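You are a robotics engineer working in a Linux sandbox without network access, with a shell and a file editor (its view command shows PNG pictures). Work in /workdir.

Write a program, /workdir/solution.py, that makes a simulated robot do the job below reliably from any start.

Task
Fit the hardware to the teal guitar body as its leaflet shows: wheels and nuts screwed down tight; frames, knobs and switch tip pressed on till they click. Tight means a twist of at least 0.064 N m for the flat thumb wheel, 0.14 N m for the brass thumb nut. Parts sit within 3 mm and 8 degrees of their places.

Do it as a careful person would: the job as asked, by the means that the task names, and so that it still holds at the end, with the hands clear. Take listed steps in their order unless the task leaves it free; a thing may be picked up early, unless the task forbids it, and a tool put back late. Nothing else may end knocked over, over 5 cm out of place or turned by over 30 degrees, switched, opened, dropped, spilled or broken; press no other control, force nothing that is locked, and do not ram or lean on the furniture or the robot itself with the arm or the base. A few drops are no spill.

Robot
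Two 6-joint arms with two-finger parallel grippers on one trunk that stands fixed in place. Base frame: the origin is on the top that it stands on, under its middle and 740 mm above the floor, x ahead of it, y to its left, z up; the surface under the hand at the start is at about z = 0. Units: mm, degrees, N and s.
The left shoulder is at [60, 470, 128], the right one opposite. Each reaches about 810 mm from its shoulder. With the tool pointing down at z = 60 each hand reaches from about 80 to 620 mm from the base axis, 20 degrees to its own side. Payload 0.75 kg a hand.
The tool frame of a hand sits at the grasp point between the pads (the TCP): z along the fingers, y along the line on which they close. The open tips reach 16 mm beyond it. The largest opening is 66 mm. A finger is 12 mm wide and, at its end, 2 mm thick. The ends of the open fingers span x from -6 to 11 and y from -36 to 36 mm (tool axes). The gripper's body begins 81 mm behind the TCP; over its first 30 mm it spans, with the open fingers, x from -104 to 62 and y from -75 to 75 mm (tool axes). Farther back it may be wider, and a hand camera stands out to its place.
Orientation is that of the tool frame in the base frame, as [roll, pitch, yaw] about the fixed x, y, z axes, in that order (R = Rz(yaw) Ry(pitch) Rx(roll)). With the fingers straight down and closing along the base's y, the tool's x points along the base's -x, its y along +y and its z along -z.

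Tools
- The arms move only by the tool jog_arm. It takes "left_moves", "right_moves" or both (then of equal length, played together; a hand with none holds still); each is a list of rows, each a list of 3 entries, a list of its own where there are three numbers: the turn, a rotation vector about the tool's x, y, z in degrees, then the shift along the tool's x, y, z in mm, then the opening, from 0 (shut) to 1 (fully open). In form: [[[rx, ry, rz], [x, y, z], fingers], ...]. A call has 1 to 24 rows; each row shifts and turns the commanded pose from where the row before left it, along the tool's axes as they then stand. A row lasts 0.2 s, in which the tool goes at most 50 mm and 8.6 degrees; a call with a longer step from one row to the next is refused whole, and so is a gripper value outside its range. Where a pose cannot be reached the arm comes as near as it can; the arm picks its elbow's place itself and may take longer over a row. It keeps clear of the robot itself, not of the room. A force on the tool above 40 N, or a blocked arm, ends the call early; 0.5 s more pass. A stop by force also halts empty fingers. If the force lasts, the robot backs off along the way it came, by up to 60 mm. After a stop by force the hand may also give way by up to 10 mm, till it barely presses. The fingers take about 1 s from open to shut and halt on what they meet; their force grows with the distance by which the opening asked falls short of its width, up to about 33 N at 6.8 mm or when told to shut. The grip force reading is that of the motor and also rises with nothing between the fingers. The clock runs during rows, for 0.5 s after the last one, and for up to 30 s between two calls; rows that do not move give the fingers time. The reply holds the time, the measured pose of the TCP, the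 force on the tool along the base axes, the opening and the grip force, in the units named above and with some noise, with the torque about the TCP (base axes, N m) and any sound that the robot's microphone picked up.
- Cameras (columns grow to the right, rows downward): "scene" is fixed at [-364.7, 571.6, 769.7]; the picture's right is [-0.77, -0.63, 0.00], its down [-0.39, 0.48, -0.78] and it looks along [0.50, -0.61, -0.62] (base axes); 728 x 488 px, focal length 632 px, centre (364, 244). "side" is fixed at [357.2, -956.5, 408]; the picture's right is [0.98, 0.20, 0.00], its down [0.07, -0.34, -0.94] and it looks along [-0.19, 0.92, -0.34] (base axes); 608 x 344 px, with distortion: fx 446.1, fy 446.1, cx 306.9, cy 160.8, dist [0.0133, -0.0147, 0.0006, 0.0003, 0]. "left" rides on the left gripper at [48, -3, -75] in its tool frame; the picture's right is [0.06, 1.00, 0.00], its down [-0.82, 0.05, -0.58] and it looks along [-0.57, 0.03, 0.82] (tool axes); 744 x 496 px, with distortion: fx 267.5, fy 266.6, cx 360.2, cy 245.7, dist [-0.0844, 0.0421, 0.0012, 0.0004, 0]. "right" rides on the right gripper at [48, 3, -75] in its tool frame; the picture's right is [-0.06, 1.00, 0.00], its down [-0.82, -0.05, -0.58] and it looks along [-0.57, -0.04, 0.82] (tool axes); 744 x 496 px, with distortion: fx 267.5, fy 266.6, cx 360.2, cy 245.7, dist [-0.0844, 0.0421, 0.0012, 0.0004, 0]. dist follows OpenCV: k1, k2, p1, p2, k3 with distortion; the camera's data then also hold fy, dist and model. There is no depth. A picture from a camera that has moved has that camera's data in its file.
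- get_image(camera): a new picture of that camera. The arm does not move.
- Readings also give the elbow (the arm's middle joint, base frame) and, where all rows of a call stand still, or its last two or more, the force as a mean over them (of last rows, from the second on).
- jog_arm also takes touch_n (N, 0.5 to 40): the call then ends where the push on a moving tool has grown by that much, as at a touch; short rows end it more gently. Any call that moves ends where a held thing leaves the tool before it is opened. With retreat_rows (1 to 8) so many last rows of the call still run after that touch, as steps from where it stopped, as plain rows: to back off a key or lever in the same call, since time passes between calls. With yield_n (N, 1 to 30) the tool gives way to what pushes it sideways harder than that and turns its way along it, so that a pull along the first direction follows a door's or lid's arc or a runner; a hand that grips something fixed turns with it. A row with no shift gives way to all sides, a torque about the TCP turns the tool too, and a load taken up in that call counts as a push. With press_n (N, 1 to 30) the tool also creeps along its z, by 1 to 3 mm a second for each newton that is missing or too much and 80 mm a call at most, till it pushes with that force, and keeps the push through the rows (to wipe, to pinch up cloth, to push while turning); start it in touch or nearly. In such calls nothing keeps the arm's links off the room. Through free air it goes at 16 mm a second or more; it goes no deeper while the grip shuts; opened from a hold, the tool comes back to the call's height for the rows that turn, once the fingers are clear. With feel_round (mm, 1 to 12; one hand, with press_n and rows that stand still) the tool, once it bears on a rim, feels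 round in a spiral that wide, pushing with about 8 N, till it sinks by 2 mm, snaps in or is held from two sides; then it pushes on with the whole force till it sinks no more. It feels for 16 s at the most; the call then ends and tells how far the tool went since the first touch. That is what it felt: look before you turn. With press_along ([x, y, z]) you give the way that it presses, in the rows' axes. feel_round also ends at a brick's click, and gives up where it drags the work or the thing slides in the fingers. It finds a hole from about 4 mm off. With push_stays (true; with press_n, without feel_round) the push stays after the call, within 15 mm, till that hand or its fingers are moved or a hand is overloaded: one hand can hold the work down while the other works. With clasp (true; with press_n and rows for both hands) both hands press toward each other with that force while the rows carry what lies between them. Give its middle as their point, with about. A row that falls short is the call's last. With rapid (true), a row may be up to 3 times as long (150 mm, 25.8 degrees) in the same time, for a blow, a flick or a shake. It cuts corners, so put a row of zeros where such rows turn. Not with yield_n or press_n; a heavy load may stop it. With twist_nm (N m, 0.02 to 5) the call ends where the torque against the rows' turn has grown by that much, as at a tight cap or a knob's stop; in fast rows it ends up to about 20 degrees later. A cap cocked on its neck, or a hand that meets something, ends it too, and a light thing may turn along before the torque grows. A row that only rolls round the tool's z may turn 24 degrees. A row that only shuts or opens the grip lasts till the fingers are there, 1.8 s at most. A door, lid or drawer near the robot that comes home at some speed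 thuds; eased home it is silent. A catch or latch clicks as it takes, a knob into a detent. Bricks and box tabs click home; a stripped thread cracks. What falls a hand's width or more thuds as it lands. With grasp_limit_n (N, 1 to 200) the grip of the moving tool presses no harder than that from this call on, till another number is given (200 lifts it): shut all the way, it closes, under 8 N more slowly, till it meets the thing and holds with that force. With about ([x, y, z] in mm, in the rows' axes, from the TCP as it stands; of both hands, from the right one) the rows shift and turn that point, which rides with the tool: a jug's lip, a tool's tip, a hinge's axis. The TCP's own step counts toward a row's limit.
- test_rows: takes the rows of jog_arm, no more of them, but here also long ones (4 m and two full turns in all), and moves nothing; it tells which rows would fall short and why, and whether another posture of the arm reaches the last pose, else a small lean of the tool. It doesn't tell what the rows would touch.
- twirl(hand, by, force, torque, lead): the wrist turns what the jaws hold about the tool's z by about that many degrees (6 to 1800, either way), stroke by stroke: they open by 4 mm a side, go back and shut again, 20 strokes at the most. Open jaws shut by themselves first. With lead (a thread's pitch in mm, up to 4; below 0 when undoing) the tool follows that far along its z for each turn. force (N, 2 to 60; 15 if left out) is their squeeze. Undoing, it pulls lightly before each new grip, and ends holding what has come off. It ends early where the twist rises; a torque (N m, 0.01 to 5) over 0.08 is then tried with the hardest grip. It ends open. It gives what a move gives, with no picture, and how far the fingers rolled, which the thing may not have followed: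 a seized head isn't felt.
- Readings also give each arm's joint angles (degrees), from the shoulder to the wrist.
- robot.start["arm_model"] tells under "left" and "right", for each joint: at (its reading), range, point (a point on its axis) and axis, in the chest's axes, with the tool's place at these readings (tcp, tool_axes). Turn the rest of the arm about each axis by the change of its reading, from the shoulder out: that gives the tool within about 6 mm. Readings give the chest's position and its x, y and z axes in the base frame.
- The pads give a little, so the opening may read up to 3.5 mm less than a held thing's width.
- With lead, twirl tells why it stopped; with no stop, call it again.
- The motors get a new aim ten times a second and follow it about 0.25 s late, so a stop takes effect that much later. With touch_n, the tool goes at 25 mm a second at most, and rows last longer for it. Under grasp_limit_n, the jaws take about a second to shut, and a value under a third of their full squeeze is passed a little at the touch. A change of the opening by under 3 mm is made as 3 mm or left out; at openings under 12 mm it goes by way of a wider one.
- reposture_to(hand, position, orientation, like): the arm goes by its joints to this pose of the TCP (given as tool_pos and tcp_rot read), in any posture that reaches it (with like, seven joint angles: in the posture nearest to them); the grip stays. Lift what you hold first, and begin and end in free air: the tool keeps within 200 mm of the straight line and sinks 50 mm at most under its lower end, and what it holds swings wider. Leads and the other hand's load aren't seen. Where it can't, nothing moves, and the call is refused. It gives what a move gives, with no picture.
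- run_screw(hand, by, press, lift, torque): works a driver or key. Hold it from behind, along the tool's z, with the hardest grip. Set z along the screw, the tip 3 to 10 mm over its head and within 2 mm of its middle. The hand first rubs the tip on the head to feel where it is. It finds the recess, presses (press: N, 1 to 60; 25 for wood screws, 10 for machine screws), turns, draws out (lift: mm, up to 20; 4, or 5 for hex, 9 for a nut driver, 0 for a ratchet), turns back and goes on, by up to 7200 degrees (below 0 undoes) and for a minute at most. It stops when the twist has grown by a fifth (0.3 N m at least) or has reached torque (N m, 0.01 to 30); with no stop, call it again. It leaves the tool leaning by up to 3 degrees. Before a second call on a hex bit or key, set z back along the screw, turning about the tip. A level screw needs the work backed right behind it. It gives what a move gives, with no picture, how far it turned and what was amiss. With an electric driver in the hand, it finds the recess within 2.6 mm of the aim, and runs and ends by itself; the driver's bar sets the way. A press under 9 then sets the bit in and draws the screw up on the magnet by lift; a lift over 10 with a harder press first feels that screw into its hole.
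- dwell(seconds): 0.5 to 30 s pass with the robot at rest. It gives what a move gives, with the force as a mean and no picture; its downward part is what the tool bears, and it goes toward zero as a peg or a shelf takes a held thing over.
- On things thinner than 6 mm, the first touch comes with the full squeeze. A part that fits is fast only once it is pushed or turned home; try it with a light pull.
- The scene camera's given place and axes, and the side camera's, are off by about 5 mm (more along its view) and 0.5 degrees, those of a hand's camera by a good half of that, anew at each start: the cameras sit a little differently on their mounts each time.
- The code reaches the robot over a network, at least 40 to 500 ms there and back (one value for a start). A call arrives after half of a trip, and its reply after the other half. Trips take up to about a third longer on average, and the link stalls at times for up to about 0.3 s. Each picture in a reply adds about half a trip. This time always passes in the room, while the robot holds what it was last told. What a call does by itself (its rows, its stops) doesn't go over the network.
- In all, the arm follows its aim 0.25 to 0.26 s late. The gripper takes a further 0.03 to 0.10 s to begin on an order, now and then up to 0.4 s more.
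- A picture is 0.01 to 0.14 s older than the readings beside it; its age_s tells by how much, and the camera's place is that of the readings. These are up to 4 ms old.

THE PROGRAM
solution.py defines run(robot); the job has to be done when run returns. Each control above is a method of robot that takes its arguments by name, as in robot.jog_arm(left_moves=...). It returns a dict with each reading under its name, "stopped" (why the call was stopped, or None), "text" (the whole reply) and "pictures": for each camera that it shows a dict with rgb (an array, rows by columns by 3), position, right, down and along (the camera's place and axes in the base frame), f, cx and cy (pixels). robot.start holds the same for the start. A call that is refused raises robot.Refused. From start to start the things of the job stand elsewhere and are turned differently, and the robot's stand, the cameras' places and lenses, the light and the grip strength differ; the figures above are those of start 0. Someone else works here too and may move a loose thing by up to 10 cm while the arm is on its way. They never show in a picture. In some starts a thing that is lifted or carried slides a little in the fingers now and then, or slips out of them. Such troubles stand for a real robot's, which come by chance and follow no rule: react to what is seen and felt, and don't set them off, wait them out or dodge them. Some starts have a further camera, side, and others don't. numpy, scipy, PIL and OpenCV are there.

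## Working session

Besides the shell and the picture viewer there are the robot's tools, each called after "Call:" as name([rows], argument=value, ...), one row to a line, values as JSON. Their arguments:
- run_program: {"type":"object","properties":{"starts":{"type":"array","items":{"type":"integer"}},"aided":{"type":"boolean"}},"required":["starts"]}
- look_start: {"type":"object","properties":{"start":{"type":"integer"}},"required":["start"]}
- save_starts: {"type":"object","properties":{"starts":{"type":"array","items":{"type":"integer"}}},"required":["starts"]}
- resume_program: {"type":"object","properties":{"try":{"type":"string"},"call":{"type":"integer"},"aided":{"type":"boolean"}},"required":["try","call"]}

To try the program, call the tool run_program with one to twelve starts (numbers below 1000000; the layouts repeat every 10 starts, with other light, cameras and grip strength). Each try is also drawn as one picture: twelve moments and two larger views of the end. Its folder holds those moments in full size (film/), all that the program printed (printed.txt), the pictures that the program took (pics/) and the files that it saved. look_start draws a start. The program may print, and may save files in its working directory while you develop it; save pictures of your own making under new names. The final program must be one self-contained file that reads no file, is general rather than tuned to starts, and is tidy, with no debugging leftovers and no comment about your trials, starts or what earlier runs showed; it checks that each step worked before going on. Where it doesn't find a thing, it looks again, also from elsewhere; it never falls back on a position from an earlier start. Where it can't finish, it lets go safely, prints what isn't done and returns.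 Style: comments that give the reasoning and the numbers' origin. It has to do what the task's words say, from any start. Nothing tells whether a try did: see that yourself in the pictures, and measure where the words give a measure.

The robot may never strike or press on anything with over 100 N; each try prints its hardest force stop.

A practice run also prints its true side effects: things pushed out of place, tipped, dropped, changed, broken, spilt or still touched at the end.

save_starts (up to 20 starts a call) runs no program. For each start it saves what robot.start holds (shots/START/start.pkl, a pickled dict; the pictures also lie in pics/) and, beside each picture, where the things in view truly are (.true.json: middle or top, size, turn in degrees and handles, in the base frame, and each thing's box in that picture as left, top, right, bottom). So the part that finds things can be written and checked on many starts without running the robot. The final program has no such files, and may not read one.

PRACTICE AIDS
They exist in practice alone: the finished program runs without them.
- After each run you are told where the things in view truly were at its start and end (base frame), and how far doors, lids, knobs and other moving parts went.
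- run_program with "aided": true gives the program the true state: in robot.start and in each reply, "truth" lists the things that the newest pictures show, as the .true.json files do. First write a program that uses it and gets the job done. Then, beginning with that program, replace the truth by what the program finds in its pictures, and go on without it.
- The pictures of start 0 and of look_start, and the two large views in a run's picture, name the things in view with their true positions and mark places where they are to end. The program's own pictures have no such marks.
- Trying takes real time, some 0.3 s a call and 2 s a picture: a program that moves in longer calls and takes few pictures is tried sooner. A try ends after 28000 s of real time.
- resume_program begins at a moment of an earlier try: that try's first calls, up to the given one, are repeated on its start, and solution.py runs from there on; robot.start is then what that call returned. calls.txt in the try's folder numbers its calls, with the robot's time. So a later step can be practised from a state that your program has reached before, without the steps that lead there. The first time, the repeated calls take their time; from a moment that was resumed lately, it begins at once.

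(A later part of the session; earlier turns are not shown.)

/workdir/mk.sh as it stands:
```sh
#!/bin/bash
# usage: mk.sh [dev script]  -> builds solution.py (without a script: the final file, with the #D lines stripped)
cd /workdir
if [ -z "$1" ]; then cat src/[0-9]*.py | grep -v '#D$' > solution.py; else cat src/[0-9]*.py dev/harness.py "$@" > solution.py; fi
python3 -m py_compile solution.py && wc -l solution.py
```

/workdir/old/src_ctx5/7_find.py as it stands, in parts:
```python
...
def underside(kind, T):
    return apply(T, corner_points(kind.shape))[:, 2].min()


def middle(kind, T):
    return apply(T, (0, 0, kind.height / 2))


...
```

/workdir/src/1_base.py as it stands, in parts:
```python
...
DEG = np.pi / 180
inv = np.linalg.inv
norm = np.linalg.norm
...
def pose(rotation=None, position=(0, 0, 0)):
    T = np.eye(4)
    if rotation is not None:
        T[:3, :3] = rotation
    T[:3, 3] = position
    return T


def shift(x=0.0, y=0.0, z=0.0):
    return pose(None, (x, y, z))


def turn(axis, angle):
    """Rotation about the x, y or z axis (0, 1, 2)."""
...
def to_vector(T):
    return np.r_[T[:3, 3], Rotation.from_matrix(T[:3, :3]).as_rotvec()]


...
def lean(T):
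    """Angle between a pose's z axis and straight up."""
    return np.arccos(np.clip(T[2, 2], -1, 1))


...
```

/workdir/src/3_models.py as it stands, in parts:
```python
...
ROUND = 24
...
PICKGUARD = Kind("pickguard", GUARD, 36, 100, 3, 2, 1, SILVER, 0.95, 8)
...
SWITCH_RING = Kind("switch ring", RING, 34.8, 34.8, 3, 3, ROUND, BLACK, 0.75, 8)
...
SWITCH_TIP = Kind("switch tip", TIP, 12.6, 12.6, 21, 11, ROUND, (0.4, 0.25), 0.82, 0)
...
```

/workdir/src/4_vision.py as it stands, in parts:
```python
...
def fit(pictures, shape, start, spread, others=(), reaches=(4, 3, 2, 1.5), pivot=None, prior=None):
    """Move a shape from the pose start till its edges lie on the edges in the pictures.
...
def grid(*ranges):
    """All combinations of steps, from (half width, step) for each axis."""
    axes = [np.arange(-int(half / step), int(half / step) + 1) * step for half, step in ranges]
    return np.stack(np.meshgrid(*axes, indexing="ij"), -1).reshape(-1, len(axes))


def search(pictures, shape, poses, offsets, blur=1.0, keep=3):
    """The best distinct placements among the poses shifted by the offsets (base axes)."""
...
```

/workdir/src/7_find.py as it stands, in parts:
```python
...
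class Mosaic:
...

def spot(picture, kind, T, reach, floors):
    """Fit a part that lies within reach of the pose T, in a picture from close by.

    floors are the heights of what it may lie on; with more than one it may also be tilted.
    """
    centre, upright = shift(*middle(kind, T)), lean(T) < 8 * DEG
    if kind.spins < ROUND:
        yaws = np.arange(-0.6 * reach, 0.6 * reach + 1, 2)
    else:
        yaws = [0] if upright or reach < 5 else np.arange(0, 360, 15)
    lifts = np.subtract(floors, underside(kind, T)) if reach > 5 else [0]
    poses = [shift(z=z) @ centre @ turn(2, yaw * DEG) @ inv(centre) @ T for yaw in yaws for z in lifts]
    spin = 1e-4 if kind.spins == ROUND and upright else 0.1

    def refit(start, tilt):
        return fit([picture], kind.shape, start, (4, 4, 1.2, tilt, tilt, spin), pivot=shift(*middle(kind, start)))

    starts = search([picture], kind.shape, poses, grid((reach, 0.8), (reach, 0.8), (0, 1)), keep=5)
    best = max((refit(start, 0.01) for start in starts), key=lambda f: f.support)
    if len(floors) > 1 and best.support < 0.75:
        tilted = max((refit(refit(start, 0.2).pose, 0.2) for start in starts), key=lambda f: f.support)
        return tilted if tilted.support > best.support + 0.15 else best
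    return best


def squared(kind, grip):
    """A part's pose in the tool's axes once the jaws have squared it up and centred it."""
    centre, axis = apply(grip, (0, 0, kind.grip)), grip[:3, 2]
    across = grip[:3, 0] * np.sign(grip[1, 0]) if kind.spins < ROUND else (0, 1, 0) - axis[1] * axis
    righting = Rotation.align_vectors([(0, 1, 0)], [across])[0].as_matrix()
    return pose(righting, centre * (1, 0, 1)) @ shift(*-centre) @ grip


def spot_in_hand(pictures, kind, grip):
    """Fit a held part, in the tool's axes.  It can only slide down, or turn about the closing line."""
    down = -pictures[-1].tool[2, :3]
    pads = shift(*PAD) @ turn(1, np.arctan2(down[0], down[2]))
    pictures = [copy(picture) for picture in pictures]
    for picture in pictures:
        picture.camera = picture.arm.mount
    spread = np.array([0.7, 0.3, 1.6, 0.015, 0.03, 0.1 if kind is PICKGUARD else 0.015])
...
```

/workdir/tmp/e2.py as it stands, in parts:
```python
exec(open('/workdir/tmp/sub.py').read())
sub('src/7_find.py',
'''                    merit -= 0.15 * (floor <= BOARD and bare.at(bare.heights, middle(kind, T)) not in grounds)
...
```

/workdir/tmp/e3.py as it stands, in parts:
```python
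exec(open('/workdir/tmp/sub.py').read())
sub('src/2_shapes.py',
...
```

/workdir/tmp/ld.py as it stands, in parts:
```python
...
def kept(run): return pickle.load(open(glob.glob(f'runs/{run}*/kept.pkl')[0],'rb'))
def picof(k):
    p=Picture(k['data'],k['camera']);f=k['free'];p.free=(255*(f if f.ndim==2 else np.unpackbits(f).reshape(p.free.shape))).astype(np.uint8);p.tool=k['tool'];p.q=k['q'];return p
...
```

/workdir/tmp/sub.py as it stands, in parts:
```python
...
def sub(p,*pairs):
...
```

```bash
cd /workdir && sed -n 300,600p src/8_job.py; cat dev/harness.py dev/all.py
```

```text
            raise Trouble("the guitar is not where it was")
        self.body, self.bench.body = found.pose, level(found.pose)
        if step.kind is not CREAM_FRAME or self.placed:
            return self.body @ seat
        # A frame has to go over its pickup, which has a millimetre of play in its cavity.
        pickup = self.body @ seat @ shift(z=-CAVITY_DEPTH)
        found = fit([picture], PICKUP, pickup, (0.7, 0.7, 0.1, 0.003, 0.003, 0.02), hiding, (3, 2, 1.5))
        note('  pickup', fv(inv(pickup) @ found.pose), round(found.support, 2))   #D
        return found.pose @ shift(z=CAVITY_DEPTH)

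    def align(self, step):
        """Bring the held part over its place; returns its pose when seated.

        Part and place are measured in one picture, so the arm's own errors drop out.
        """
        arm, above = self.arm, step.entry - step.seat
        self.offers += 1
        goal = self.suiting([self.bench.seat(step)], above + HOVERS[0])
        if goal is None or self.offers > 3:
            self.put_down()
            raise Trouble("the grip does not suit the place")
        self.body, seat = self.bench.body, inv(self.bench.body) @ goal
        self.go(arm, shift(z=above + HOVERS[0]) @ goal @ inv(self.grip))
        pictures = []
        for height in HOVERS:
            found = self.see_held(pictures)
            picture, hiding = pictures[-1], [(step.kind.shape, pictures[-1].tool @ found.pose)]
            goal = self.see_place(picture, step, seat, hiding, 12 if height == HOVERS[0] else 0)
            if height in (HOVERS[0], HOVERS[-1]): crop(picture, hiding + [(BODY, self.body)] + self.bench.fitted(self.body), middle(step.kind, hiding[0][1]), 'align', P=hiding[0][1], B=self.body, G=self.grip)   #D
            # A part on a thread has to turn about the hand's own axis.
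            askew = step.finish == "screw" and lean(DOWN @ found.pose) > 5 * DEG
            if found.support < 0.6 * step.kind.clarity or askew or not arm.reaches(goal @ inv(found.pose)):
                self.put_down()
                raise Trouble("it has turned in the fingers")
            if height > HOVERS[-1]:
                arm.move(shift(z=above + HOVERS[len(pictures)]) @ goal @ inv(found.pose))
        self.grip = found.pose
        return goal

    def insert(self, step, goal):
        """Lower the held part onto its post or into its cavity, till it rests."""
        arm, depth = self.arm, step.entry - step.rest
        entry = shift(z=step.entry - step.seat) @ goal @ inv(self.grip)
        deepest = depth + (3 if step.finish == "press" else 5)
        self.sounds.clear()
        arm.ease(shift(z=3) @ entry, heights=(0,))
        note('hover', arm.miss(entry))   #D
        sunk = arm.lower(entry, deepest)
        # The part's height between the fingers is known to 3 mm, which is all that a nut sinks.
        # A part that is to be pressed need only be well on its way.
        needed = depth / 2 if step.finish == "press" else depth - 3.5
        if sunk < min(needed, 3.5) or (sunk < 1.5 and self.offers > 1):
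            needed += min(sunk, 0)
            arm.feel()
            note('felt', arm.miss(entry), arm.force)   #D
            if norm(arm.miss(entry)[:2]) < ASTRAY:
                sunk = arm.lower(shift(*arm.miss(entry)[:2]) @ entry, deepest)
        note('lowered', arm.miss(entry), 'of %.1f' % depth, truth_of(step.kind, goal))   #D
        self.check_grip()
        beside = norm(arm.miss(entry)[:2]) > ASTRAY or (sunk > deepest and step.finish != "press")
        if sunk < needed or beside:
            raise Trouble("it did not go onto its place")
        self.placed = True

    def regrip(self, step):
        """Take hold of a part on its post, from straight above; on a thread, turned back for a full stroke."""
        arm, kind = self.arm, step.kind
        seat = over_seat(step, step.rest if self.thread is None else step.seat + max(self.thread, 0) / (2 * np.pi))
        hold = shift(z=kind.grip) @ DOWN @ shift(*-PAD)
        # Any wider, the fingers would sweep the frame beside a wheel.
        opening = kind.width + (8 if kind is THUMB_WHEEL else 13)
        if self.held:
            arm.relax()
            arm.set_fingers(opening)
            self.held = None
            arm.roll(-STROKE - arm.q[5], self.grip[0, 3])
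        else:
            self.body, hold = self.bench.body, turn(2, ACROSS) @ hold
            tools, roll = spun(kind, self.body @ seat) @ hold, -STROKE * (step.finish == "screw")
            costs = {arm: strain(arm, tools, 25) + np.abs(arm.angles(tools)[:, 5] - roll) for arm in self.arms}
            arm = min(costs, key=lambda arm: costs[arm].min())
            arm.opening = opening
            self.go(arm, shift(z=25) @ tools[costs[arm].argmin()])
        place = self.see_place(arm.look(), step, seat, [(kind.shape, self.body @ seat)], 6)
        spin = heading(inv(place) @ arm.tool @ inv(hold))
        place = place @ turn(2, spin if kind.spins == ROUND else spin - wrap(spin, np.pi))
        # From the pads' edge, 3 mm off their middle, the fingers walk off the part under load.
        off = apply(inv(place @ hold) @ arm.tool, PAD) - PAD
        note('regrip', off, truth_of(kind, place))   #D
        if np.any(np.abs(off) > (2, 2.5, 2)):
            arm.follow([shift(z=z) @ place @ hold for z in (12, 24, 24, 20) if z > -off[2] - 5])
            arm.ease(place @ hold)
            note('  again', apply(inv(place @ hold) @ arm.tool, PAD) - PAD)   #D
        self.shut(kind, place, kind.width, kind.width + 3)

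    def clicked(self):
        """A catch snaps as it takes and pops as it lets go."""
        sounds = re.findall("snap|click|pop", " ".join(self.sounds))
        return bool(sounds) and sounds[-1] != "pop"

    def press(self, step):
        """Push harder and harder till the part clicks; if it does not, once more in a new grip."""
        for last_try in (False, True):
            if not self.held:
                self.regrip(step)
            arm, start = self.arm, self.arm.tool
            # From about 28 N on, a part only slides in the fingers.
            for force in range(12, 29, 4):
                if self.clicked() or arm.force[2] > 28:
                    break
                arm.push(shift(z=arm.miss(start)[2]) @ start, force)
                note('push', force, arm.miss(start), arm.force, arm.width, self.sounds)   #D
            if last_try and not self.clicked():
                self.placed = False
                break
            self.let_go()
            if self.clicked():
                return
        raise Trouble("it did not click")

    def stroke(self, step, angle, **options):
        """Turn the part by up to this angle, with a new grip if need be; False if the twist stops it."""
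        # Fingers that slip walk off the part; those that hold stay within 4 mm.
        if (not self.held or STROKE - self.arm.q[5] < min(angle, 70 * DEG)
                or norm((self.arm.tool @ self.grip - self.taken_at)[:2, 3]) > 4.5):
            self.regrip(step)
        arm, before = self.arm, self.arm.q[5]
        free = arm.roll(min(angle, STROKE - before), self.grip[0, 3], **options)
        self.thread -= arm.q[5] - before
        self.check_grip()
        return free

    def catch_thread(self, step):
        """Give the part its first turn before letting go of it, and try it with a light pull."""
        if not self.held:
            self.regrip(step)
        arm, before = self.arm, self.arm.q[5]
        arm.roll(STROKE - before, self.grip[0, 3], twist_nm=0.1)
        if arm.tug():
            self.placed = False
            raise Trouble("it has not caught its thread")
        self.thread = (step.rest - step.seat) * 2 * np.pi - (arm.q[5] - before)

    def screw(self, step):
        """Turn a part down its thread, which has a pitch of 1 mm, and tighten it."""
        if self.thread is None:
            self.catch_thread(step)
        # Fast strokes overshoot, so they end 30 degrees before the seat; the twist stop is a guard.
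        for _ in range(12):
            if self.thread < 35 * DEG:
                break
            free = self.stroke(step, self.thread - 30 * DEG, twist_nm=0.1)
            note('stroke left %.0f tw %.2f w %.1f' % (self.thread / DEG, self.arm.twist, self.arm.width), self.arm.force, truth_of(step.kind, self.arm.tool))   #D
            if not free and self.thread < np.pi:
                break
        twists, doubted = [0, 0], False
        for _ in range(150):
            self.stroke(step, 3 * DEG)
            twists.append(self.arm.twist)
            # A single reading is noisy by 0.05 N m.
            if max(twists[-1] - 0.05, np.mean(twists[-3:])) > TIGHT[step.kind]:
                note('tight %.0f' % (self.thread / DEG), np.array(twists[-12:]), self.arm.width, 'x %.1f' % self.grip[0, 3], truth_of(step.kind, self.arm.tool))   #D
                self.let_go()
                # Long before the seat, the twist may come from a finger that has caught on something.
                if self.thread < 200 * DEG or doubted:
                    return
                twists, doubted = [0, 0], True
        note('not tight', np.array(twists))   #D
        self.placed = not self.arm.tug()
        raise Trouble("it does not get tight")

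    def examine(self, step):
        """Whether a step's part lies at its place, as seen from up to four sides.

        If not, it is put among the loose parts where it is seen, or else counted as lost.
        """
        kind, seat, seen = step.kind, over_seat(step, step.seat), []
        for yaw in (None, 70, -70, 0):
            self.body = self.bench.body
            point = middle(kind, self.body @ seat)
            for picture in [self.arm.look()] if yaw is None else self.view(self.arm, point, 150, yaw * DEG):
                place = self.see_place(picture, step, seat, [(kind.shape, self.body @ seat)], 6)
                found = spot_seated(picture, step, place, self.bench.fitted(self.body))
                off = inv(place) @ found.pose
                note('inspect', fv(off), round(found.support / kind.clarity, 2), found.count, truth_of(kind, place))   #D
                crop(picture, [(kind.shape, found.pose)], middle(kind, found.pose), 'done', P=found.pose, B=self.body)   #D
                if found.support > 0.7 * kind.clarity:
                    # A single picture gives the height to 2.5 mm and the tilt to 3 degrees.
                    rims = corner_points(kind.shape)
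                    rises = apply(off, rims)[:, 2] - rims[:, 2] - (step.rest - step.seat)
                    if (norm(off[:2, 3]) < 3 and off[2, 3] > -4 and rises.mean() < 2.5 and rises.max() < 5
                            and lean(off) < 6 * DEG):
                        self.lost = None
                        return True
                    seen.append(found)
        if seen:
            self.bench.loose.append(Part(kind, max(seen, key=lambda found: found.support).pose))
        self.lost = None if seen else point
        return False

    def mount(self, step):
        """Carry out a step, or go on with it from where trouble cut it short."""
        note('=====', STEPS.index(step), step.kind.name, self.held and 'held' or '', self.placed and 'placed' or '')   #D
        if not self.placed and self.lost is not None and norm(self.lost[:2] - self.bench.seat(step)[:2, 3]) < 25:
            self.placed = self.examine(step)
        if not self.placed:
            self.thread = None
            if not self.held:
                self.fetch(step)
            self.insert(step, self.align(step))
        if step.finish == "press":
            self.press(step)
        elif step.finish == "screw":
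            self.screw(step)
        else:
            if self.held:
                self.let_go()
            self.placed = self.examine(step)
            if not self.placed:
                raise Trouble("it does not sit in its place")
        self.bench.done.append(step)
        self.placed, self.thread, self.lost = False, None, None

    def back_off(self):
        """After trouble, get the hand clear: with its part, if it has one that is not yet in place."""
        arm = self.arm
        arm.relax()
        if self.held and not self.holding():
            self.placed, self.lost = False, apply(arm.tool, PAD)
        if self.held and (self.placed or not self.holding()):
            self.let_go()
        elif arm.reaches(shift(z=30) @ arm.tool):
            arm.move(shift(z=30) @ arm.tool, 8)

    def persist(self, action, attempts):
        """Do something, again and again if it meets with trouble."""
        used = 0
        while True:
            try:
                if used:
                    self.back_off()
                return action()
            except Trouble as trouble:
                note('TROUBLE', trouble)   #D
                used += trouble.weight
                if used >= attempts:
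                    raise

    def withdraw(self):
        """End with empty hands, clear of the work."""
        if self.held:
            self.back_off()
        if self.held:
            self.put_down()
        if self.bench:
            self.go(self.arm, parking(self.arm))

    def run(self):
        steps = list(STEPS)
        try:
            self.persist(self.survey, 3)
            self.persist(lambda: self.bench.find_parts(self.scan()), 3)
            note('missing', [kind.name for kind in KINDS if self.bench.missing(kind)])   #D
            while steps:
                self.persist(lambda: self.mount(steps[0]), 14)
                steps.pop(0)
        except Trouble as trouble:
            print(f"Stopped at the {steps[0].kind.name}: {trouble}.")
            print("Not fitted:", ", ".join(step.kind.name for step in steps))
        try:
            self.persist(self.withdraw, 3)
        except Trouble as trouble:
            print(f"The hand is not clear: {trouble}.")


def run(robot):
    Job(robot).run()


# ================================================================ DEV ONLY
import pickle, time, traceback, os
np.set_printoptions(precision=2, suppress=True, linewidth=220)
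class Spy:
    def __init__(s, robot):
        s._r = robot; s.start = robot.start; s.Refused = robot.Refused; s.log = []; s.n = 0; s.truth = {}; s.notes = open('notes.txt', 'w')
        s.take(robot.start)
    def take(s, r):
        s.last_truth = r.get('truth')
    def __getattr__(s, name):
        f = getattr(s._r, name)
        def g(**k):
            t = time.time()
            try: r = f(**k)
            except s.Refused as e:
                s.n += 1; note('REFUSED', name, e); raise
            s.n += 1
            if name == 'get_image': s.take(r)
            s.log.append((s.n, name, k, {a: b for a, b in r.items() if a != 'pictures'} if isinstance(r, dict) else r))
            if name != 'get_image' and 'every row is in reach' not in r['text']:
                txt = r['text'] if isinstance(r, dict) else str(r)
                ex = [l for l in txt.split('\n') if l and not l.startswith(('left_', 'right_', 'chest', 'clock', 'stops so far')) and 'joints allow' not in l]
                if ex or r.get('stopped'): note('  <', name if name != 'jog_arm' else '', *(f'{a}={np.round(b, 2) if a != "hand" else b}' for a, b in k.items() if not a.endswith('moves')), short(' | '.join(ex) or str(r.get('stopped'))))
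            return r
        return g
SPY = None
def short(t):
    for a, b in (('; the commanded pose is now the measured one', ' [cmd=meas]'), ("; the commanded pose now lies on the row's line, as far along as the tool got", ' [cmd on line]'), ('stopped in row', 'row'), (' (right hand)', ''), (' (left hand)', ''), ('tool went since the first touch', 'went'), ('the force on the tool changed by as much as was asked', 'touch'), ('the torque grew by the amount asked', 'twist'), ('it sank and bears again, or is held from two sides', 'sank')): t = t.replace(a, b)
    return t[:400]
def note(*a):
    print(f'[{SPY.n}]' if SPY else '', *a, file=SPY.notes if SPY else None, flush=True)
def fmt(T):
    return '(%.1f %.1f %.1f|%.1f %.1f %.1f)' % (*T[:3, 3], *Rotation.from_matrix(T[:3, :3]).as_euler('xyz', degrees=True))
def fv(T):
    v = to_vector(T); return '(%.2f %.2f %.2f|%.2f %.2f %.2f)' % (*v[:3], *(v[3:] / DEG))
def overlay(picture, items, name, zoom=2, crop=None):
    im = (255 * (picture.lens['rgb'] / 255.) ** .7).astype(np.uint8)[:, :, ::-1]
    im = cv2.resize(im, None, fx=zoom, fy=zoom, interpolation=cv2.INTER_CUBIC)
    for k, (shape, T) in enumerate(items):
        pts, _ = visible_edges(picture, shape, T, [it for j, it in enumerate(items) if j != k and hasattr(it[0], 'hides')])
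        for u, v in (picture.pixels(apply(T, pts)) + .5) * zoom - .5:
            cv2.circle(im, (int(u * 8), int(v * 8)), 6, [(0, 0, 255), (255, 0, 255), (0, 255, 0), (255, 128, 0)][k % 4], -1, cv2.LINE_AA, 3)
    if crop: im = im[crop[1] * zoom:crop[3] * zoom, crop[0] * zoom:crop[2] * zoom]
    cv2.putText(im, str(name), (4, 16), 0, .55, (0, 255, 255), 1)
    if name: cv2.imwrite(f'o_{SPY.n if SPY else 0:04d}_{name}.jpg', im, [1, 88])
    return im
KEPT = []
def keep(picture, tag='', **extra):
    KEPT.append(dict(n=SPY.n, tag=tag, data=picture.lens, camera=picture.camera, tool=getattr(picture, 'tool', None), q=getattr(picture, 'q', None), free=np.packbits(picture.free > 0), truth=SPY.last_truth, **extra))
def dev(main):
    def run(robot):
        global SPY
        SPY = Spy(robot); t = time.time(); c = time.process_time()
        try: main(SPY)
        except Exception: note(traceback.format_exc()); print(traceback.format_exc()[-700:])
        finally:
            note('real %.0f cpu %.0f' % (time.time() - t, time.process_time() - c))
            pickle.dump(SPY.log, open('log.pkl', 'wb')); pickle.dump(KEPT, open('kept.pkl', 'wb'))
    return run

def crop(p, items, at, name, size=360, **extra):
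    keep(p, name, **extra); r = max(75, 1.25 * np.abs(p.pixels(apply(items[0][1], corner_points(items[0][0]))) - p.pixels(np.array([at]))).max()) if items else 110
    uv = p.pixels(np.array([at]))[0]; z = size / 2 / r
    M = np.array([[z, 0, z * (r - uv[0])], [0, z, z * (r - uv[1])]])
    im = cv2.warpAffine((255 * (p.lens['rgb'] / 255) ** .7).astype(np.uint8)[:, :, ::-1], M, (size, size), flags=cv2.INTER_CUBIC)
    for k, (shape, T) in enumerate(items[:2]):
        pts, _ = visible_edges(p, shape, T, [it for j, it in enumerate(items) if j != k])
        for u, v in p.pixels(apply(T, pts)) @ M[:, :2].T + M[:, 2]: cv2.circle(im, (int(u * 8), int(v * 8)), 6, [(0, 0, 255), (255, 0, 255)][k], -1, cv2.LINE_AA, 3)
    cv2.putText(im, f'{SPY.n} {name}', (3, 14), 0, .5, (0, 255, 255), 1); cv2.imwrite(f'c_{SPY.n:04d}.jpg', im, [1, 90])
def truth_of(kind, T=None):
    ts = [t for t in SPY.log[-1][3].get('truth') or SPY.last_truth or [] if kind.name.split()[-1] == t['name'].split()[-1]]
    if T is not None: ts = sorted(ts, key=lambda t: norm(np.array(t['centre'][:2]) - T[:2, 3]))[:1]
    return ' '.join(f"T{t['centre'][:2]} yaw {t['yaw']} tilt {t['tilt']} z {t['foot_top_z']}" for t in ts)
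def main(robot):
    job = Job(robot)
    try: job.run()
    finally:
        if job.bench: pickle.dump((job.bench.body, [(a.side, a.offsets, a.mount) for a in job.arms]), open('cal.pkl', 'wb'))
run = dev(main)
```

```bash
cd /workdir && cat tmp/sub.py; cat tmp/t25.py; cat tmp/s.sh; cat tmp/ins.sh; cat tmp/show.py; cat tmp/ld.py
```

```text
import os; os.chdir('/workdir')
def sub(p,*pairs):
    s=open(p).read()
    for a,b in zip(pairs[::2],pairs[1::2]):
        if isinstance(a,tuple):
            i=s.index(a[0]); j=s.index(a[1],i) if a[1] else len(s); s=s[:i]+b+s[j:]
        else:
            assert a in s,a; s=s.replace(a,b)
    open(p,'w').write(s)
exec(open('/workdir/tmp/ld.py').read())
for run in ['025_start73','025_start71','025_start64','024_start58','024_start59']:
  for k in kept(run):
    if k['tag']=='spot' and lean(k['P'])>1.2:
        p=picof(k); T=k['P']; flip=shift(*middle(SWITCH_TIP,T))@turn(2,np.pi)@shift(*-middle(SWITCH_TIP,T))@T
        a,b=(spot(p,SWITCH_TIP,X,3,[0]) for X in (T,flip)); c=spot(p,SWITCH_TIP,T,14,[0])
        print(run,k['n'],'%.2f %d | flipped %.2f %d | free %.0f %.2f'%(a.support,a.count,b.support,b.count,norm(to_vector(inv(T)@c.pose)[3:])/DEG,c.support))
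#!/bin/bash
# compact per-step summary: s.sh RUN
python3 - "$@" <<'P'
import sys,re,glob
for d in sorted(glob.glob(f'/workdir/runs/{sys.argv[1]}*')):
    out=[]; cur=None; L=open(d+'/notes.txt').read().split('\n')
    for l in L:
        m=re.match(r'\[(\d+)\] +(.*)',l)
        if not m:
            if 'Error' in l or 'Trouble:' in l: out.append(' !!'+l[:150])
            continue
        n,t=m.groups(); w=t.split()
        if w[0]=='=====': out.append(f' |{w[1]}' if w[1]!=cur else ''); cur=w[1]
        elif w[0]=='TROUBLE': out.append(f' @{n}!{re.sub(r"stopped in row .*?: ","",t[8:])[:28]}!')
        elif w[0] in('felt','reset','seek','shoved'): out.append({'felt':'f','reset':'r','seek':'s','shoved':'V'}[w[0]])
        elif t.startswith('put down'): out.append('P')
        elif w[0]=='missing' and w[1]!='[]': out.append(' '+t)
        elif w[0]=='real': out.append(' '+t)
        elif w[0]=='REFUSED': out.append(' REFUSED')
    print(d.split('/')[-1]+':'+''.join(out))
P
#!/bin/bash
# ins.sh RUN STEPREGEX : insertion details
cd /workdir
for d in runs/$1*; do echo "--- $d"; awk -v re="===== ($2) " '/=====/{p=($0 ~ re)} p' $d/notes.txt | grep -E "=====|hover|lower|felt|push|went|TROUBLE|reset|pull" | cut -c1-150; done
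import sys,glob,cv2,numpy as np
run=glob.glob(f'/workdir/runs/{sys.argv[1]}*')[0]
rs=[[int(x) for x in (a.split('-')*2)[:2]] for a in sys.argv[2:]] or [(0,9999)]
fs=[f for f in sorted(glob.glob(run+'/c_*.*')) if any(lo<=int(f.split('c_')[-1][:4])<=hi for lo,hi in rs)][:30]
ims=[cv2.imread(f) for f in fs];cols=3 if len(ims)<=6 else 4 if len(ims)<=12 else 5
h=max(i.shape[0] for i in ims);w=max(i.shape[1] for i in ims);M=np.zeros(((len(ims)+cols-1)//cols*h,cols*w,3),np.uint8)
for k,i in enumerate(ims): M[k//cols*h:k//cols*h+i.shape[0],k%cols*w:k%cols*w+i.shape[1]]=i
cv2.imwrite('/workdir/tmp/a.png',M)
import pickle,glob,sys,time,os
os.chdir('/workdir')
for f in sorted(glob.glob('src/[0-9]*.py')): exec(compile(open(f).read(),f,'exec'))
exec(open('dev/harness.py').read())
class FakeRobot:
    def __init__(s,n=0): s.start=pickle.load(open(f'shots/{n}/start.pkl','rb'))
def log(run): return pickle.load(open(glob.glob(f'runs/{run}*/log.pkl')[0],'rb'))
def kept(run): return pickle.load(open(glob.glob(f'runs/{run}*/kept.pkl')[0],'rb'))
def picof(k):
    p=Picture(k['data'],k['camera']);f=k['free'];p.free=(255*(f if f.ndim==2 else np.unpackbits(f).reshape(p.free.shape))).astype(np.uint8);p.tool=k['tool'];p.q=k['q'];return p
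def mont(ims, cols, name='tmp/a.png'):
    h=max(i.shape[0] for i in ims); ww=max(i.shape[1] for i in ims)
    M=np.zeros(((len(ims)+cols-1)//cols*h,cols*ww,3),np.uint8)
    for k,i in enumerate(ims): M[k//cols*h:k//cols*h+i.shape[0],k%cols*ww:k%cols*ww+i.shape[1]]=i
    cv2.imwrite(name,M)
FakeRobot.dwell=lambda s,**k:s.start
FakeRobot.get_image=lambda s,**k:s.start
SCANS=['017_start0']+[f'018_start{n}' for n in (11,2,13,4,15,6,17,8,19)]
def scanset(run):
    """pictures re-located with the final calibration, body, truth"""
    import json
    B,cal=pickle.load(open(glob.glob(f'runs/{run}*/cal.pkl')[0],'rb')); arms={}
    n=int(run.split('start')[1])
    for side,off,m in cal: a=arms[side]=Arm(FakeRobot(n%20),side,[]); a.offsets=off; a.mount=m
    P=[];T={}
    for k in kept(run):
        for t in k['truth'] or []: T[(t['name'],tuple(t['centre']))]=t
        if k['tag']=='scene': continue
        p=picof(k); p.side=k['side']; p.tag=k['tag']; arms[p.side].locate(p); P.append(p)
    return P,B,list(T.values()),arms
```

```bash
cd /workdir && cat > tmp/e1.py <<'E'
exec(open('/workdir/tmp/sub.py').read())
sub('src/7_find.py',
"""    starts = search([picture], kind.shape, poses, grid((reach, 0.8), (reach, 0.8), (0, 1)), keep=5)
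    best = max((refit(start, 0.01) for start in starts), key=lambda f: f.support)
""",
"""    def merit(found):
        # A part on its side looks much the same from either end, so it takes clear proof to turn it round.
        return found.support - 0.07 * (found.pose[:3, 2] @ T[:3, 2] < 0)

    offsets = grid((reach, 0.8), (reach, 0.8), (0, 1))
    starts = [start for facing_on in (True, False)
              for start in search([picture], kind.shape, [P for P in poses if (P[:3, 2] @ T[:3, 2] > 0) == facing_on],
                                  offsets, keep=5)]
    best = max((refit(refit(start, 0.01).pose, 0.01) if not upright else refit(start, 0.01) for start in starts), key=merit)
""")
E
python3 tmp/e1.py && python3 tmp/t25.py
```

```text
025_start73 807 0.86 35 | flipped 0.69 35 | free 1 0.77
025_start73 809 0.80 35 | flipped 0.66 35 | free 0 0.74
025_start73 835 0.91 35 | flipped 0.71 35 | free 0 0.91
025_start73 838 0.63 35 | flipped 0.69 35 | free 176 0.71
025_start73 842 0.91 35 | flipped 0.40 35 | free 0 0.89
025_start73 846 0.69 35 | flipped 0.54 35 | free 6 0.69
025_start73 848 0.71 35 | flipped 0.54 35 | free 1 0.71
025_start71 855 0.79 43 | flipped 0.49 57 | free 0 0.79
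025_start71 857 0.77 43 | flipped 0.60 58 | free 0 0.77
025_start71 881 0.76 41 | flipped 0.64 55 | free 0 0.71
025_start71 883 0.71 41 | flipped 0.55 55 | free 0 0.66
025_start71 926 0.69 35 | flipped 0.57 35 | free 0 0.66
025_start71 928 0.83 36 | flipped 0.51 35 | free 1 0.78
025_start64 789 0.81 36 | flipped 0.66 35 | free 1 0.64
025_start64 791 0.73 41 | flipped 0.51 55 | free 9 0.76
024_start58 810 0.40 35 | flipped 0.26 35 | free 89 0.46
024_start58 829 0.75 44 | flipped 0.43 53 | free 0 0.75
024_start58 831 0.79 48 | flipped 0.58 48 | free 0 0.79
024_start58 985 0.87 47 | flipped 0.44 59 | free 0 0.89
024_start58 987 0.82 45 | flipped 0.47 53 | free 1 0.82
024_start59 815 0.80 35 | flipped 0.49 35 | free 2 0.80
024_start59 817 0.83 35 | flipped 0.71 35 | free 0 0.86
024_start59 843 0.77 35 | flipped 0.60 35 | free 4 0.77
024_start59 845 0.80 35 | flipped 0.63 35 | free 6 0.77
```

```bash
cd /workdir && python3 tmp/show.py 025_start73 805-870 && grep -n "" runs/025_start73*/notes.txt | awk -F: '/===== 12/{p=1} /===== 13/{p=0} p' | cut -c1-170 | head -70
```

```text
383:[802] ===== 12 switch tip  
384:[803] plan switch tip right 5.5 (320.7 -393.6 6.2|90.0 0.0 -165.1) tool (306.2 -383.8 18.5|0.0 30.0 176.9) shove (260.7 -373.6 6.2|90.0 0.0 -165.1)
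385:[807] spot (-1.33 -0.49 -0.02|0.00 3.60 -0.00) z -0.6 0.91 35 
386:[809] spot (0.15 -0.89 0.42|0.02 1.51 0.00) z -1.5 0.87 35 
387:[812] at grip [0.43 0.17 0.46]
388:[813] shut 20.9 [-0.05  0.26 -0.02]
389:[814]   <  right hand out of reach, approached as far as the arm can: row 2 (row 2: the arm would meet the robot's body; short by 5.0 mm and 0.0 degrees)
390:[815] reset [-0.95 -0.11 -0.62] [ 0.9 -0.2  1.4]
391:[815] TROUBLE the arm cannot get there
392:[817] ===== 12 switch tip held 
393:[818] in hand (-1.12 -0.05 0.21|-0.01 0.11 0.08) 0.31 35 w 20.9
394:[821] in hand (-0.13 0.01 -0.20|-0.03 -0.05 0.04) 0.06 35 w 20.9
395:[825]     lower 4.8 [0.32 0.15 0.16] [0.8 1.  2.1]
396:[827]     lower 4.8 [0.32 0.03 0.06] [-2.84 -1.93  8.53]
397:[827] put down (260.9 -365.2 6.3|90.0 0.0 120.0) sunk -0.1
398:[830] TROUBLE the grip does not suit the place
399:[832] ===== 12 switch tip  
400:[833] plan switch tip right 9.6 (261.2 -365.2 6.3|90.0 0.0 120.0) tool (278.9 -355.0 16.3|-0.0 35.0 30.0) fit 
401:[835] spot (-8.77 0.93 5.81|-0.03 73.65 0.02) z -0.9 1.08 35 
402:[836] plan switch tip right 8.6 (261.9 -354.7 5.4|-90.0 -0.0 -133.7) tool (276.7 -368.8 16.3|-0.0 35.0 -43.7) fit 
403:[838] spot (-1.03 -0.90 18.09|0.00 -179.86 0.11) z -0.0 0.88 54 
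404:[839] plan switch tip right 8.9 (275.7 -366.5 6.3|-89.9 -0.0 46.2) tool (260.9 -352.3 16.4|-0.0 34.9 136.2) fit 
405:[842] spot (-1.14 1.09 14.26|0.00 178.25 -0.66) z -1.1 0.99 54 
406:[843] plan switch tip right 9.5 (264.6 -357.4 5.2|-89.7 0.0 -132.0) tool (279.7 -371.1 16.4|0.0 34.7 -42.0) fit 
407:[846] spot (-2.13 0.07 -6.57|-0.06 1.71 -0.01) z -1.2 0.83 41 
408:[848] spot (0.26 1.05 -0.02|-0.07 0.09 0.00) z -2.3 0.79 40 
409:[851] at grip [ 0.01 -0.4   0.62]
410:[852] shut 11.0 [-0.11 -0.32  0.42]
411:[856] in hand (0.19 -0.07 -0.35|0.14 0.13 -0.15) 0.96 23 w 11.0
412:[856]   body (3.07 -0.07 1.04|-0.14 -0.36 -0.58) 0.94 142
413:[858] in hand (0.35 -0.03 -0.62|0.18 0.16 -0.24) 0.91 46 w 11.0
414:[858]   body (-0.10 0.16 0.20|-0.04 0.00 0.02) 0.97 132
415:[860] in hand (0.40 -0.07 -0.75|0.27 0.39 -0.35) 0.88 69 w 11.0
416:[860]   body (-0.05 -0.10 0.16|-0.01 -0.01 -0.10) 0.94 135
417:[863] hover [-0.47  0.64  4.45]
418:[864]     lower 7.0 [ 0.49  0.46 -0.3 ] [0.8 1.  2.9]
419:[866]     lower 7.0 [-0.74  0.99 -3.85] [-0.43  2.88  7.43]
420:[868]     lower 7.0 [ 0.03  0.36 -6.88] [0.35 4.11 7.72]
421:[870]     lower 7.0 [ 0.02 -0.57 -9.92] [3.87 9.41 6.7 ]
422:[871]   <  heard: snap
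423:[872]     lower 7.0 [  0.08   0.14 -11.35] [4.5  8.89 7.98]
424:[874]     lower 7.0 [ -0.06  -0.1  -11.46] [2.84 6.48 8.14]
425:[874] lowered [ -0.67   0.83 -11.46] of 10.3 
```

View /workdir/tmp/a.png

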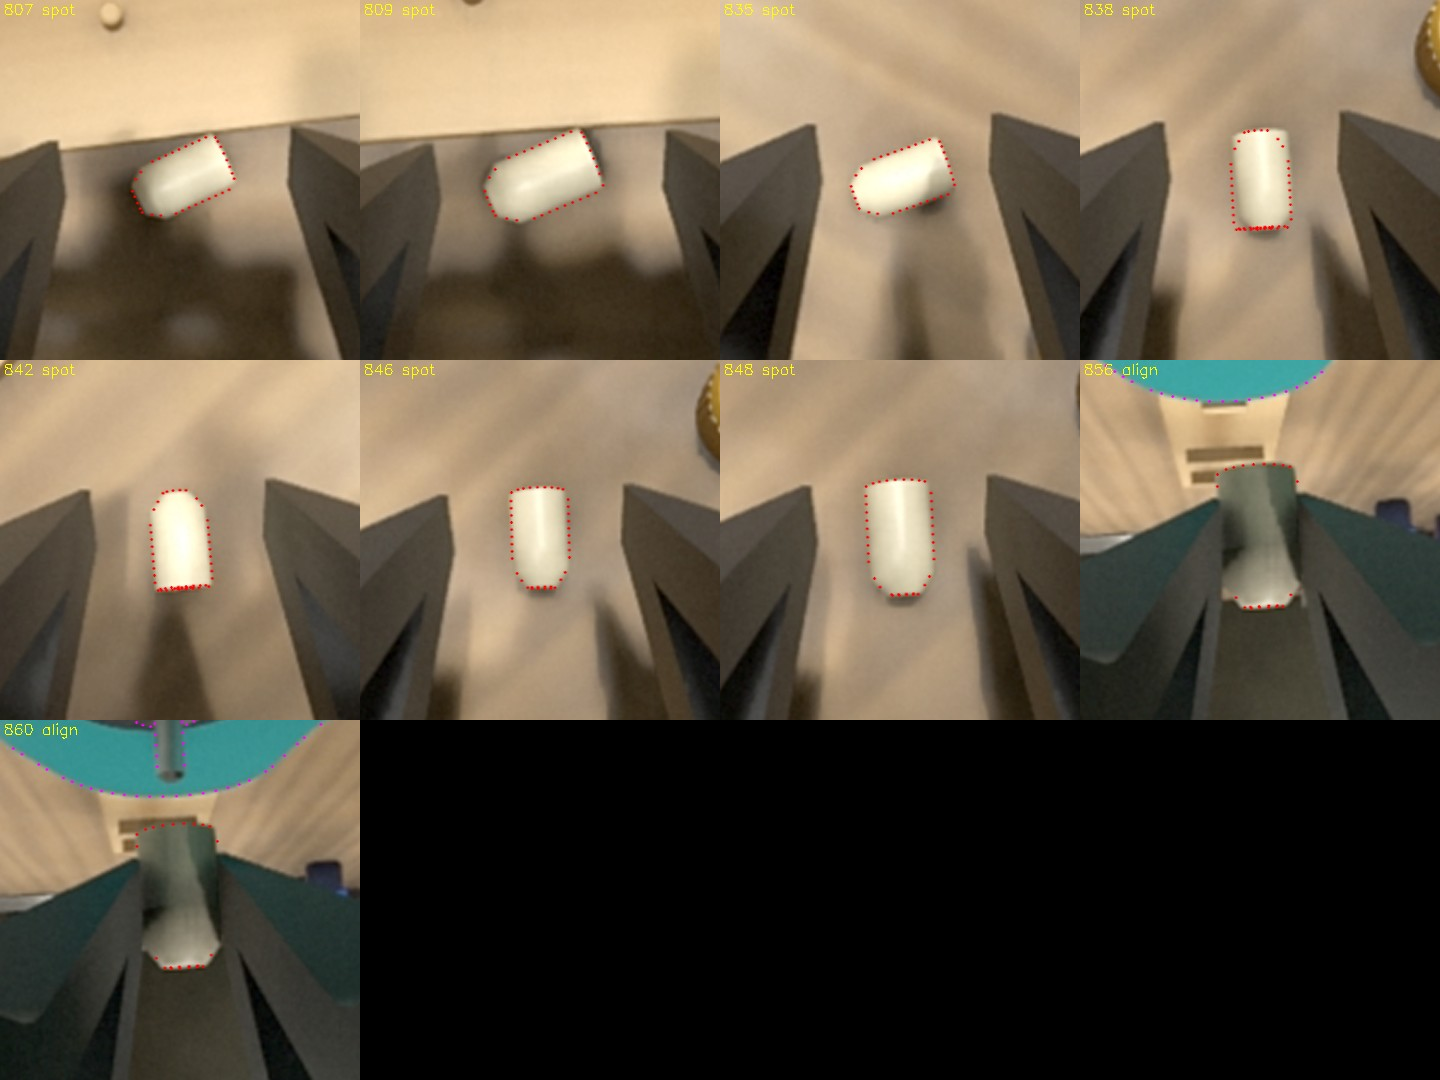

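```bash
cd /workdir && cat > tmp/e1.py <<'E'
exec(open('/workdir/tmp/sub.py').read())
sub('src/7_find.py',
("def spot(picture, kind, T, reach, floors):", "def squared(kind, grip):"),
'''def spot(picture, kind, T, reach, floors):
    """Fit a part that lies within reach of the pose T, in a picture from close by.

    floors are the heights of what it may lie on; with more than one it may also be tilted.
    """
    centre, upright = shift(*middle(kind, T)), lean(T) < 8 * DEG
    if kind.spins < ROUND:
        fans = [np.arange(-0.6 * reach, 0.6 * reach + 1, 2)]
    elif upright:
        fans = [[0]]
    else:
        fan = np.arange(-90, 90, 10) if reach > 5 else np.zeros(1)
        fans = [fan, fan + 180]
    lifts = np.subtract(floors, underside(kind, T)) if reach > 5 else [0]
    spin = 1e-4 if kind.spins == ROUND and upright else 0.1

    def refit(P, tilt):
        for _ in range(2):
            found = fit([picture], kind.shape, P, (4, 4, 1.2, tilt, tilt, spin), pivot=shift(*middle(kind, P)))
            if upright and tilt < 0.1:
                break
            P = found.pose
        return found

    def merit(found):
        # A part on its side looks much the same from either end, so turning it round takes clear proof.
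        return found.support - 0.1 * (found.pose[:3, 2] @ T[:3, 2] < 0)

    starts = []
    for fan in fans:
        poses = [shift(z=z) @ centre @ turn(2, yaw * DEG) @ inv(centre) @ T for yaw in fan for z in lifts]
        starts += search([picture], kind.shape, poses, grid((reach, 0.8), (reach, 0.8), (0, 1)), keep=5)
    best = max((refit(start, 0.01) for start in starts), key=merit)
    if len(floors) > 1 and best.support < 0.75:
        tilted = max((refit(start, 0.2) for start in starts), key=merit)
        return tilted if merit(tilted) > merit(best) + 0.15 else best
    return best


''')
sub('src/8_job.py',
"""        needed = depth / 2 if step.finish == "press" else depth - 3.5
""",
"""        needed = depth / 2 if step.finish == "press" else depth - (2 if step.kind.height < 5 else 3.5)
""")
E
python3 tmp/e1.py && cat > tmp/t25.py <<'E'
exec(open('/workdir/tmp/ld.py').read())
for run in ['025_start73','025_start71','025_start64','024_start58','024_start59','025_start72','025_start76','025_start78']:
  for k in kept(run):
    if k['tag']=='spot' and lean(k['P'])>1.2:
        p=picof(k); T=k['P']; flip=shift(*middle(SWITCH_TIP,T))@turn(2,np.pi)@shift(*-middle(SWITCH_TIP,T))@T
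        out=[]
        for X in (T,flip):
            for r in (14,3):
                c=spot(p,SWITCH_TIP,X,r,[0]); out.append('%3.0f %.2f'%(norm(to_vector(inv(T)@c.pose)[3:])/DEG,c.support))
        print(run,k['n'],' | '.join(out))
E
python3 tmp/t25.py; grep -h "lowered" runs/02[45]*/notes.txt | grep -E "of (5.8|7.5)" | awk '{print}' | cut -c1-60 | head -50
```

```text
025_start73 807   1 0.77 |   1 0.86 | 179 0.69 |   1 0.86
025_start73 809   3 0.77 |   1 0.80 |   3 0.77 |   1 0.80
025_start73 835   0 0.91 |   0 0.91 |   0 0.91 |   0 0.91
025_start73 838   0 0.63 |   0 0.63 | 177 0.71 | 178 0.69
025_start73 842   0 0.89 |   0 0.91 |   0 0.89 |   0 0.91
025_start73 846   5 0.66 |   1 0.69 |   5 0.66 |   1 0.69
025_start73 848   1 0.71 |   3 0.71 |   1 0.71 |   3 0.71
025_start71 855   0 0.79 |   0 0.79 |   0 0.79 |   0 0.79
025_start71 857   0 0.77 |   0 0.77 |   0 0.77 |   0 0.77
025_start71 881   1 0.76 |   0 0.76 |   1 0.76 |   0 0.76
025_start71 883   0 0.66 |   0 0.71 |   0 0.66 |   0 0.71
025_start71 926   1 0.69 |   0 0.69 | 174 0.60 |   0 0.69
025_start71 928   1 0.78 |   0 0.83 |   1 0.78 |   0 0.83
025_start64 789   1 0.64 |   0 0.81 | 179 0.54 |   0 0.81
025_start64 791   9 0.78 |   1 0.73 |   9 0.78 |   1 0.73
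024_start58 810  87 0.49 |   2 0.40 |  92 0.49 |   2 0.40
024_start58 829   0 0.75 |   0 0.75 |   0 0.75 |   0 0.75
024_start58 831   0 0.81 |   0 0.79 |   0 0.81 |   0 0.79
024_start58 985   0 0.89 |   0 0.87 |   0 0.89 |   0 0.87
024_start58 987   1 0.82 |   0 0.82 |   1 0.82 |   0 0.82
024_start59 815   2 0.80 |   1 0.80 |   2 0.80 |   1 0.80
024_start59 817   0 0.86 |   0 0.83 |   0 0.86 |   0 0.83
024_start59 843   4 0.77 |   2 0.77 |   4 0.77 |   2 0.77
024_start59 845   6 0.77 |   0 0.80 | 174 0.74 |   0 0.80
025_start72 796   1 0.77 |   1 0.75 |   1 0.77 |   1 0.75
025_start72 800   1 0.88 |   1 0.88 |   1 0.88 |   1 0.88
025_start72 802   0 0.89 |   1 0.88 |   0 0.89 |   1 0.88
025_start72 828   0 0.78 |   1 0.88 |   0 0.78 |   1 0.88
025_start72 830   0 0.66 |   0 0.80 |   0 0.66 |   0 0.80
025_start76 792   1 0.88 |   1 0.88 |   1 0.88 |   1 0.88
025_start76 794   0 0.95 |   0 0.95 |   0 0.95 |   0 0.95
025_start76 815   1 0.73 |   0 0.71 |   1 0.73 |   0 0.71
025_start76 817   1 0.81 |   0 0.89 |   1 0.81 |   0 0.89
025_start78 806   2 0.94 |   2 0.94 |   2 0.94 |   2 0.94
025_start78 808   0 0.97 |   0 0.97 |   0 0.97 |   0 0.97
025_start78 834   1 0.68 |   0 0.76 |   1 0.68 |   0 0.76
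025_start78 836   0 0.76 |   0 0.78 |   0 0.76 |   0 0.78
[800] lowered [-0.74 -0.06 -4.82] of 7.5 T[427.0, 88.0] yaw 
[829] lowered [ 0.74 -1.71 -5.96] of 5.8 T[261.0, 37.0] yaw 
[782] lowered [-0.5   0.38 -6.53] of 7.5 T[427.0, 83.0] yaw 
[809] lowered [-1.03 -0.08 -6.21] of 5.8 T[259.0, 36.0] yaw 
[809] lowered [ 0.32 -0.43 -5.44] of 7.5 T[428.0, 88.0] yaw 
[836] lowered [ 1.19 -1.77 -5.53] of 5.8 T[260.0, 37.0] yaw 
[998] lowered [-1.3  -1.06 -6.54] of 7.5 T[425.0, 84.0] yaw 
[1029] lowered [-1.76 -1.1  -6.16] of 5.8 T[257.0, 33.0] yaw
[771] lowered [ 0.24 -1.25 -6.48] of 7.5 T[428.0, 88.0] yaw 
[802] lowered [-0.04 -2.33 -6.55] of 5.8 T[261.0, 37.0] yaw 
[748] lowered [-2.81  4.69 -5.45] of 7.5 T[426.0, 84.0] yaw 
[764] lowered [-0.26  1.48 -3.99] of 7.5 T[426.0, 84.0] yaw 
[778] lowered [ 0.69  1.02 -3.42] of 7.5 T[427.0, 83.0] yaw 
[807] lowered [ 0.83  0.21 -6.6 ] of 5.8 T[258.0, 35.0] yaw 
[775] lowered [-0.67  0.95 -5.68] of 7.5 T[426.0, 85.0] yaw 
[804] lowered [-0.85 -1.4  -6.53] of 5.8 T[258.0, 34.0] yaw 
[732] lowered [-0.12 -0.51 -6.5 ] of 7.5 T[427.0, 86.0] yaw 
[758] lowered [-0.73 -0.73 -6.04] of 5.8 T[259.0, 36.0] yaw 
[753] lowered [-0.51 -0.88 -6.3 ] of 7.5 T[431.0, 96.0] yaw 
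[780] lowered [ 0.96 -1.46 -2.67] of 5.8 T[266.0, 41.0] yaw 
[817] lowered [-0.77 -1.3  -8.16] of 7.5 T[429.0, 97.0] yaw 
[847] lowered [-0.32 -1.12 -6.07] of 5.8 T[264.0, 42.0] yaw 
[758] lowered [-0.68  0.68 -4.88] of 7.5 T[429.0, 97.0] yaw 
[787] lowered [ 0.89 -1.89 -5.97] of 5.8 T[264.0, 41.0] yaw 
[773] lowered [ 0.78 -0.5  -7.03] of 7.5 T[430.0, 97.0] yaw 
[798] lowered [-0.02 -1.19 -6.38] of 5.8 T[265.0, 42.0] yaw 
[757] lowered [ 0.14 -0.21 -6.24] of 7.5 T[430.0, 97.0] yaw 
[784] lowered [ 2.05  0.05 -5.92] of 5.8 T[265.0, 42.0] yaw 
[772] lowered [ 0.64 -0.9  -7.26] of 7.5 T[430.0, 96.0] yaw 
[798] lowered [-0.37 -0.1  -6.25] of 5.8 T[264.0, 42.0] yaw 
```

```bash
cd /workdir && cat > tmp/e1.py <<'E'
exec(open('/workdir/tmp/sub.py').read())
sub('src/8_job.py',
("        # The part's height between the fingers is known", "        if sunk < min(needed"),
'''        # A part's height between the fingers is known to 3 mm, which is all that a nut sinks.
        needed = depth - 3.5
        if step.kind is PICKGUARD:
            needed = depth - 2      # on one pin alone it gets half way
        elif step.finish == "press" or step.kind is SWITCH_RING:
            needed = 0.45 * depth   # well on its way; the fingertips may meet the body before the ring does
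''')
E
python3 tmp/e1.py && ./mk.sh dev/all.py
```

```text
2396 solution.py
```

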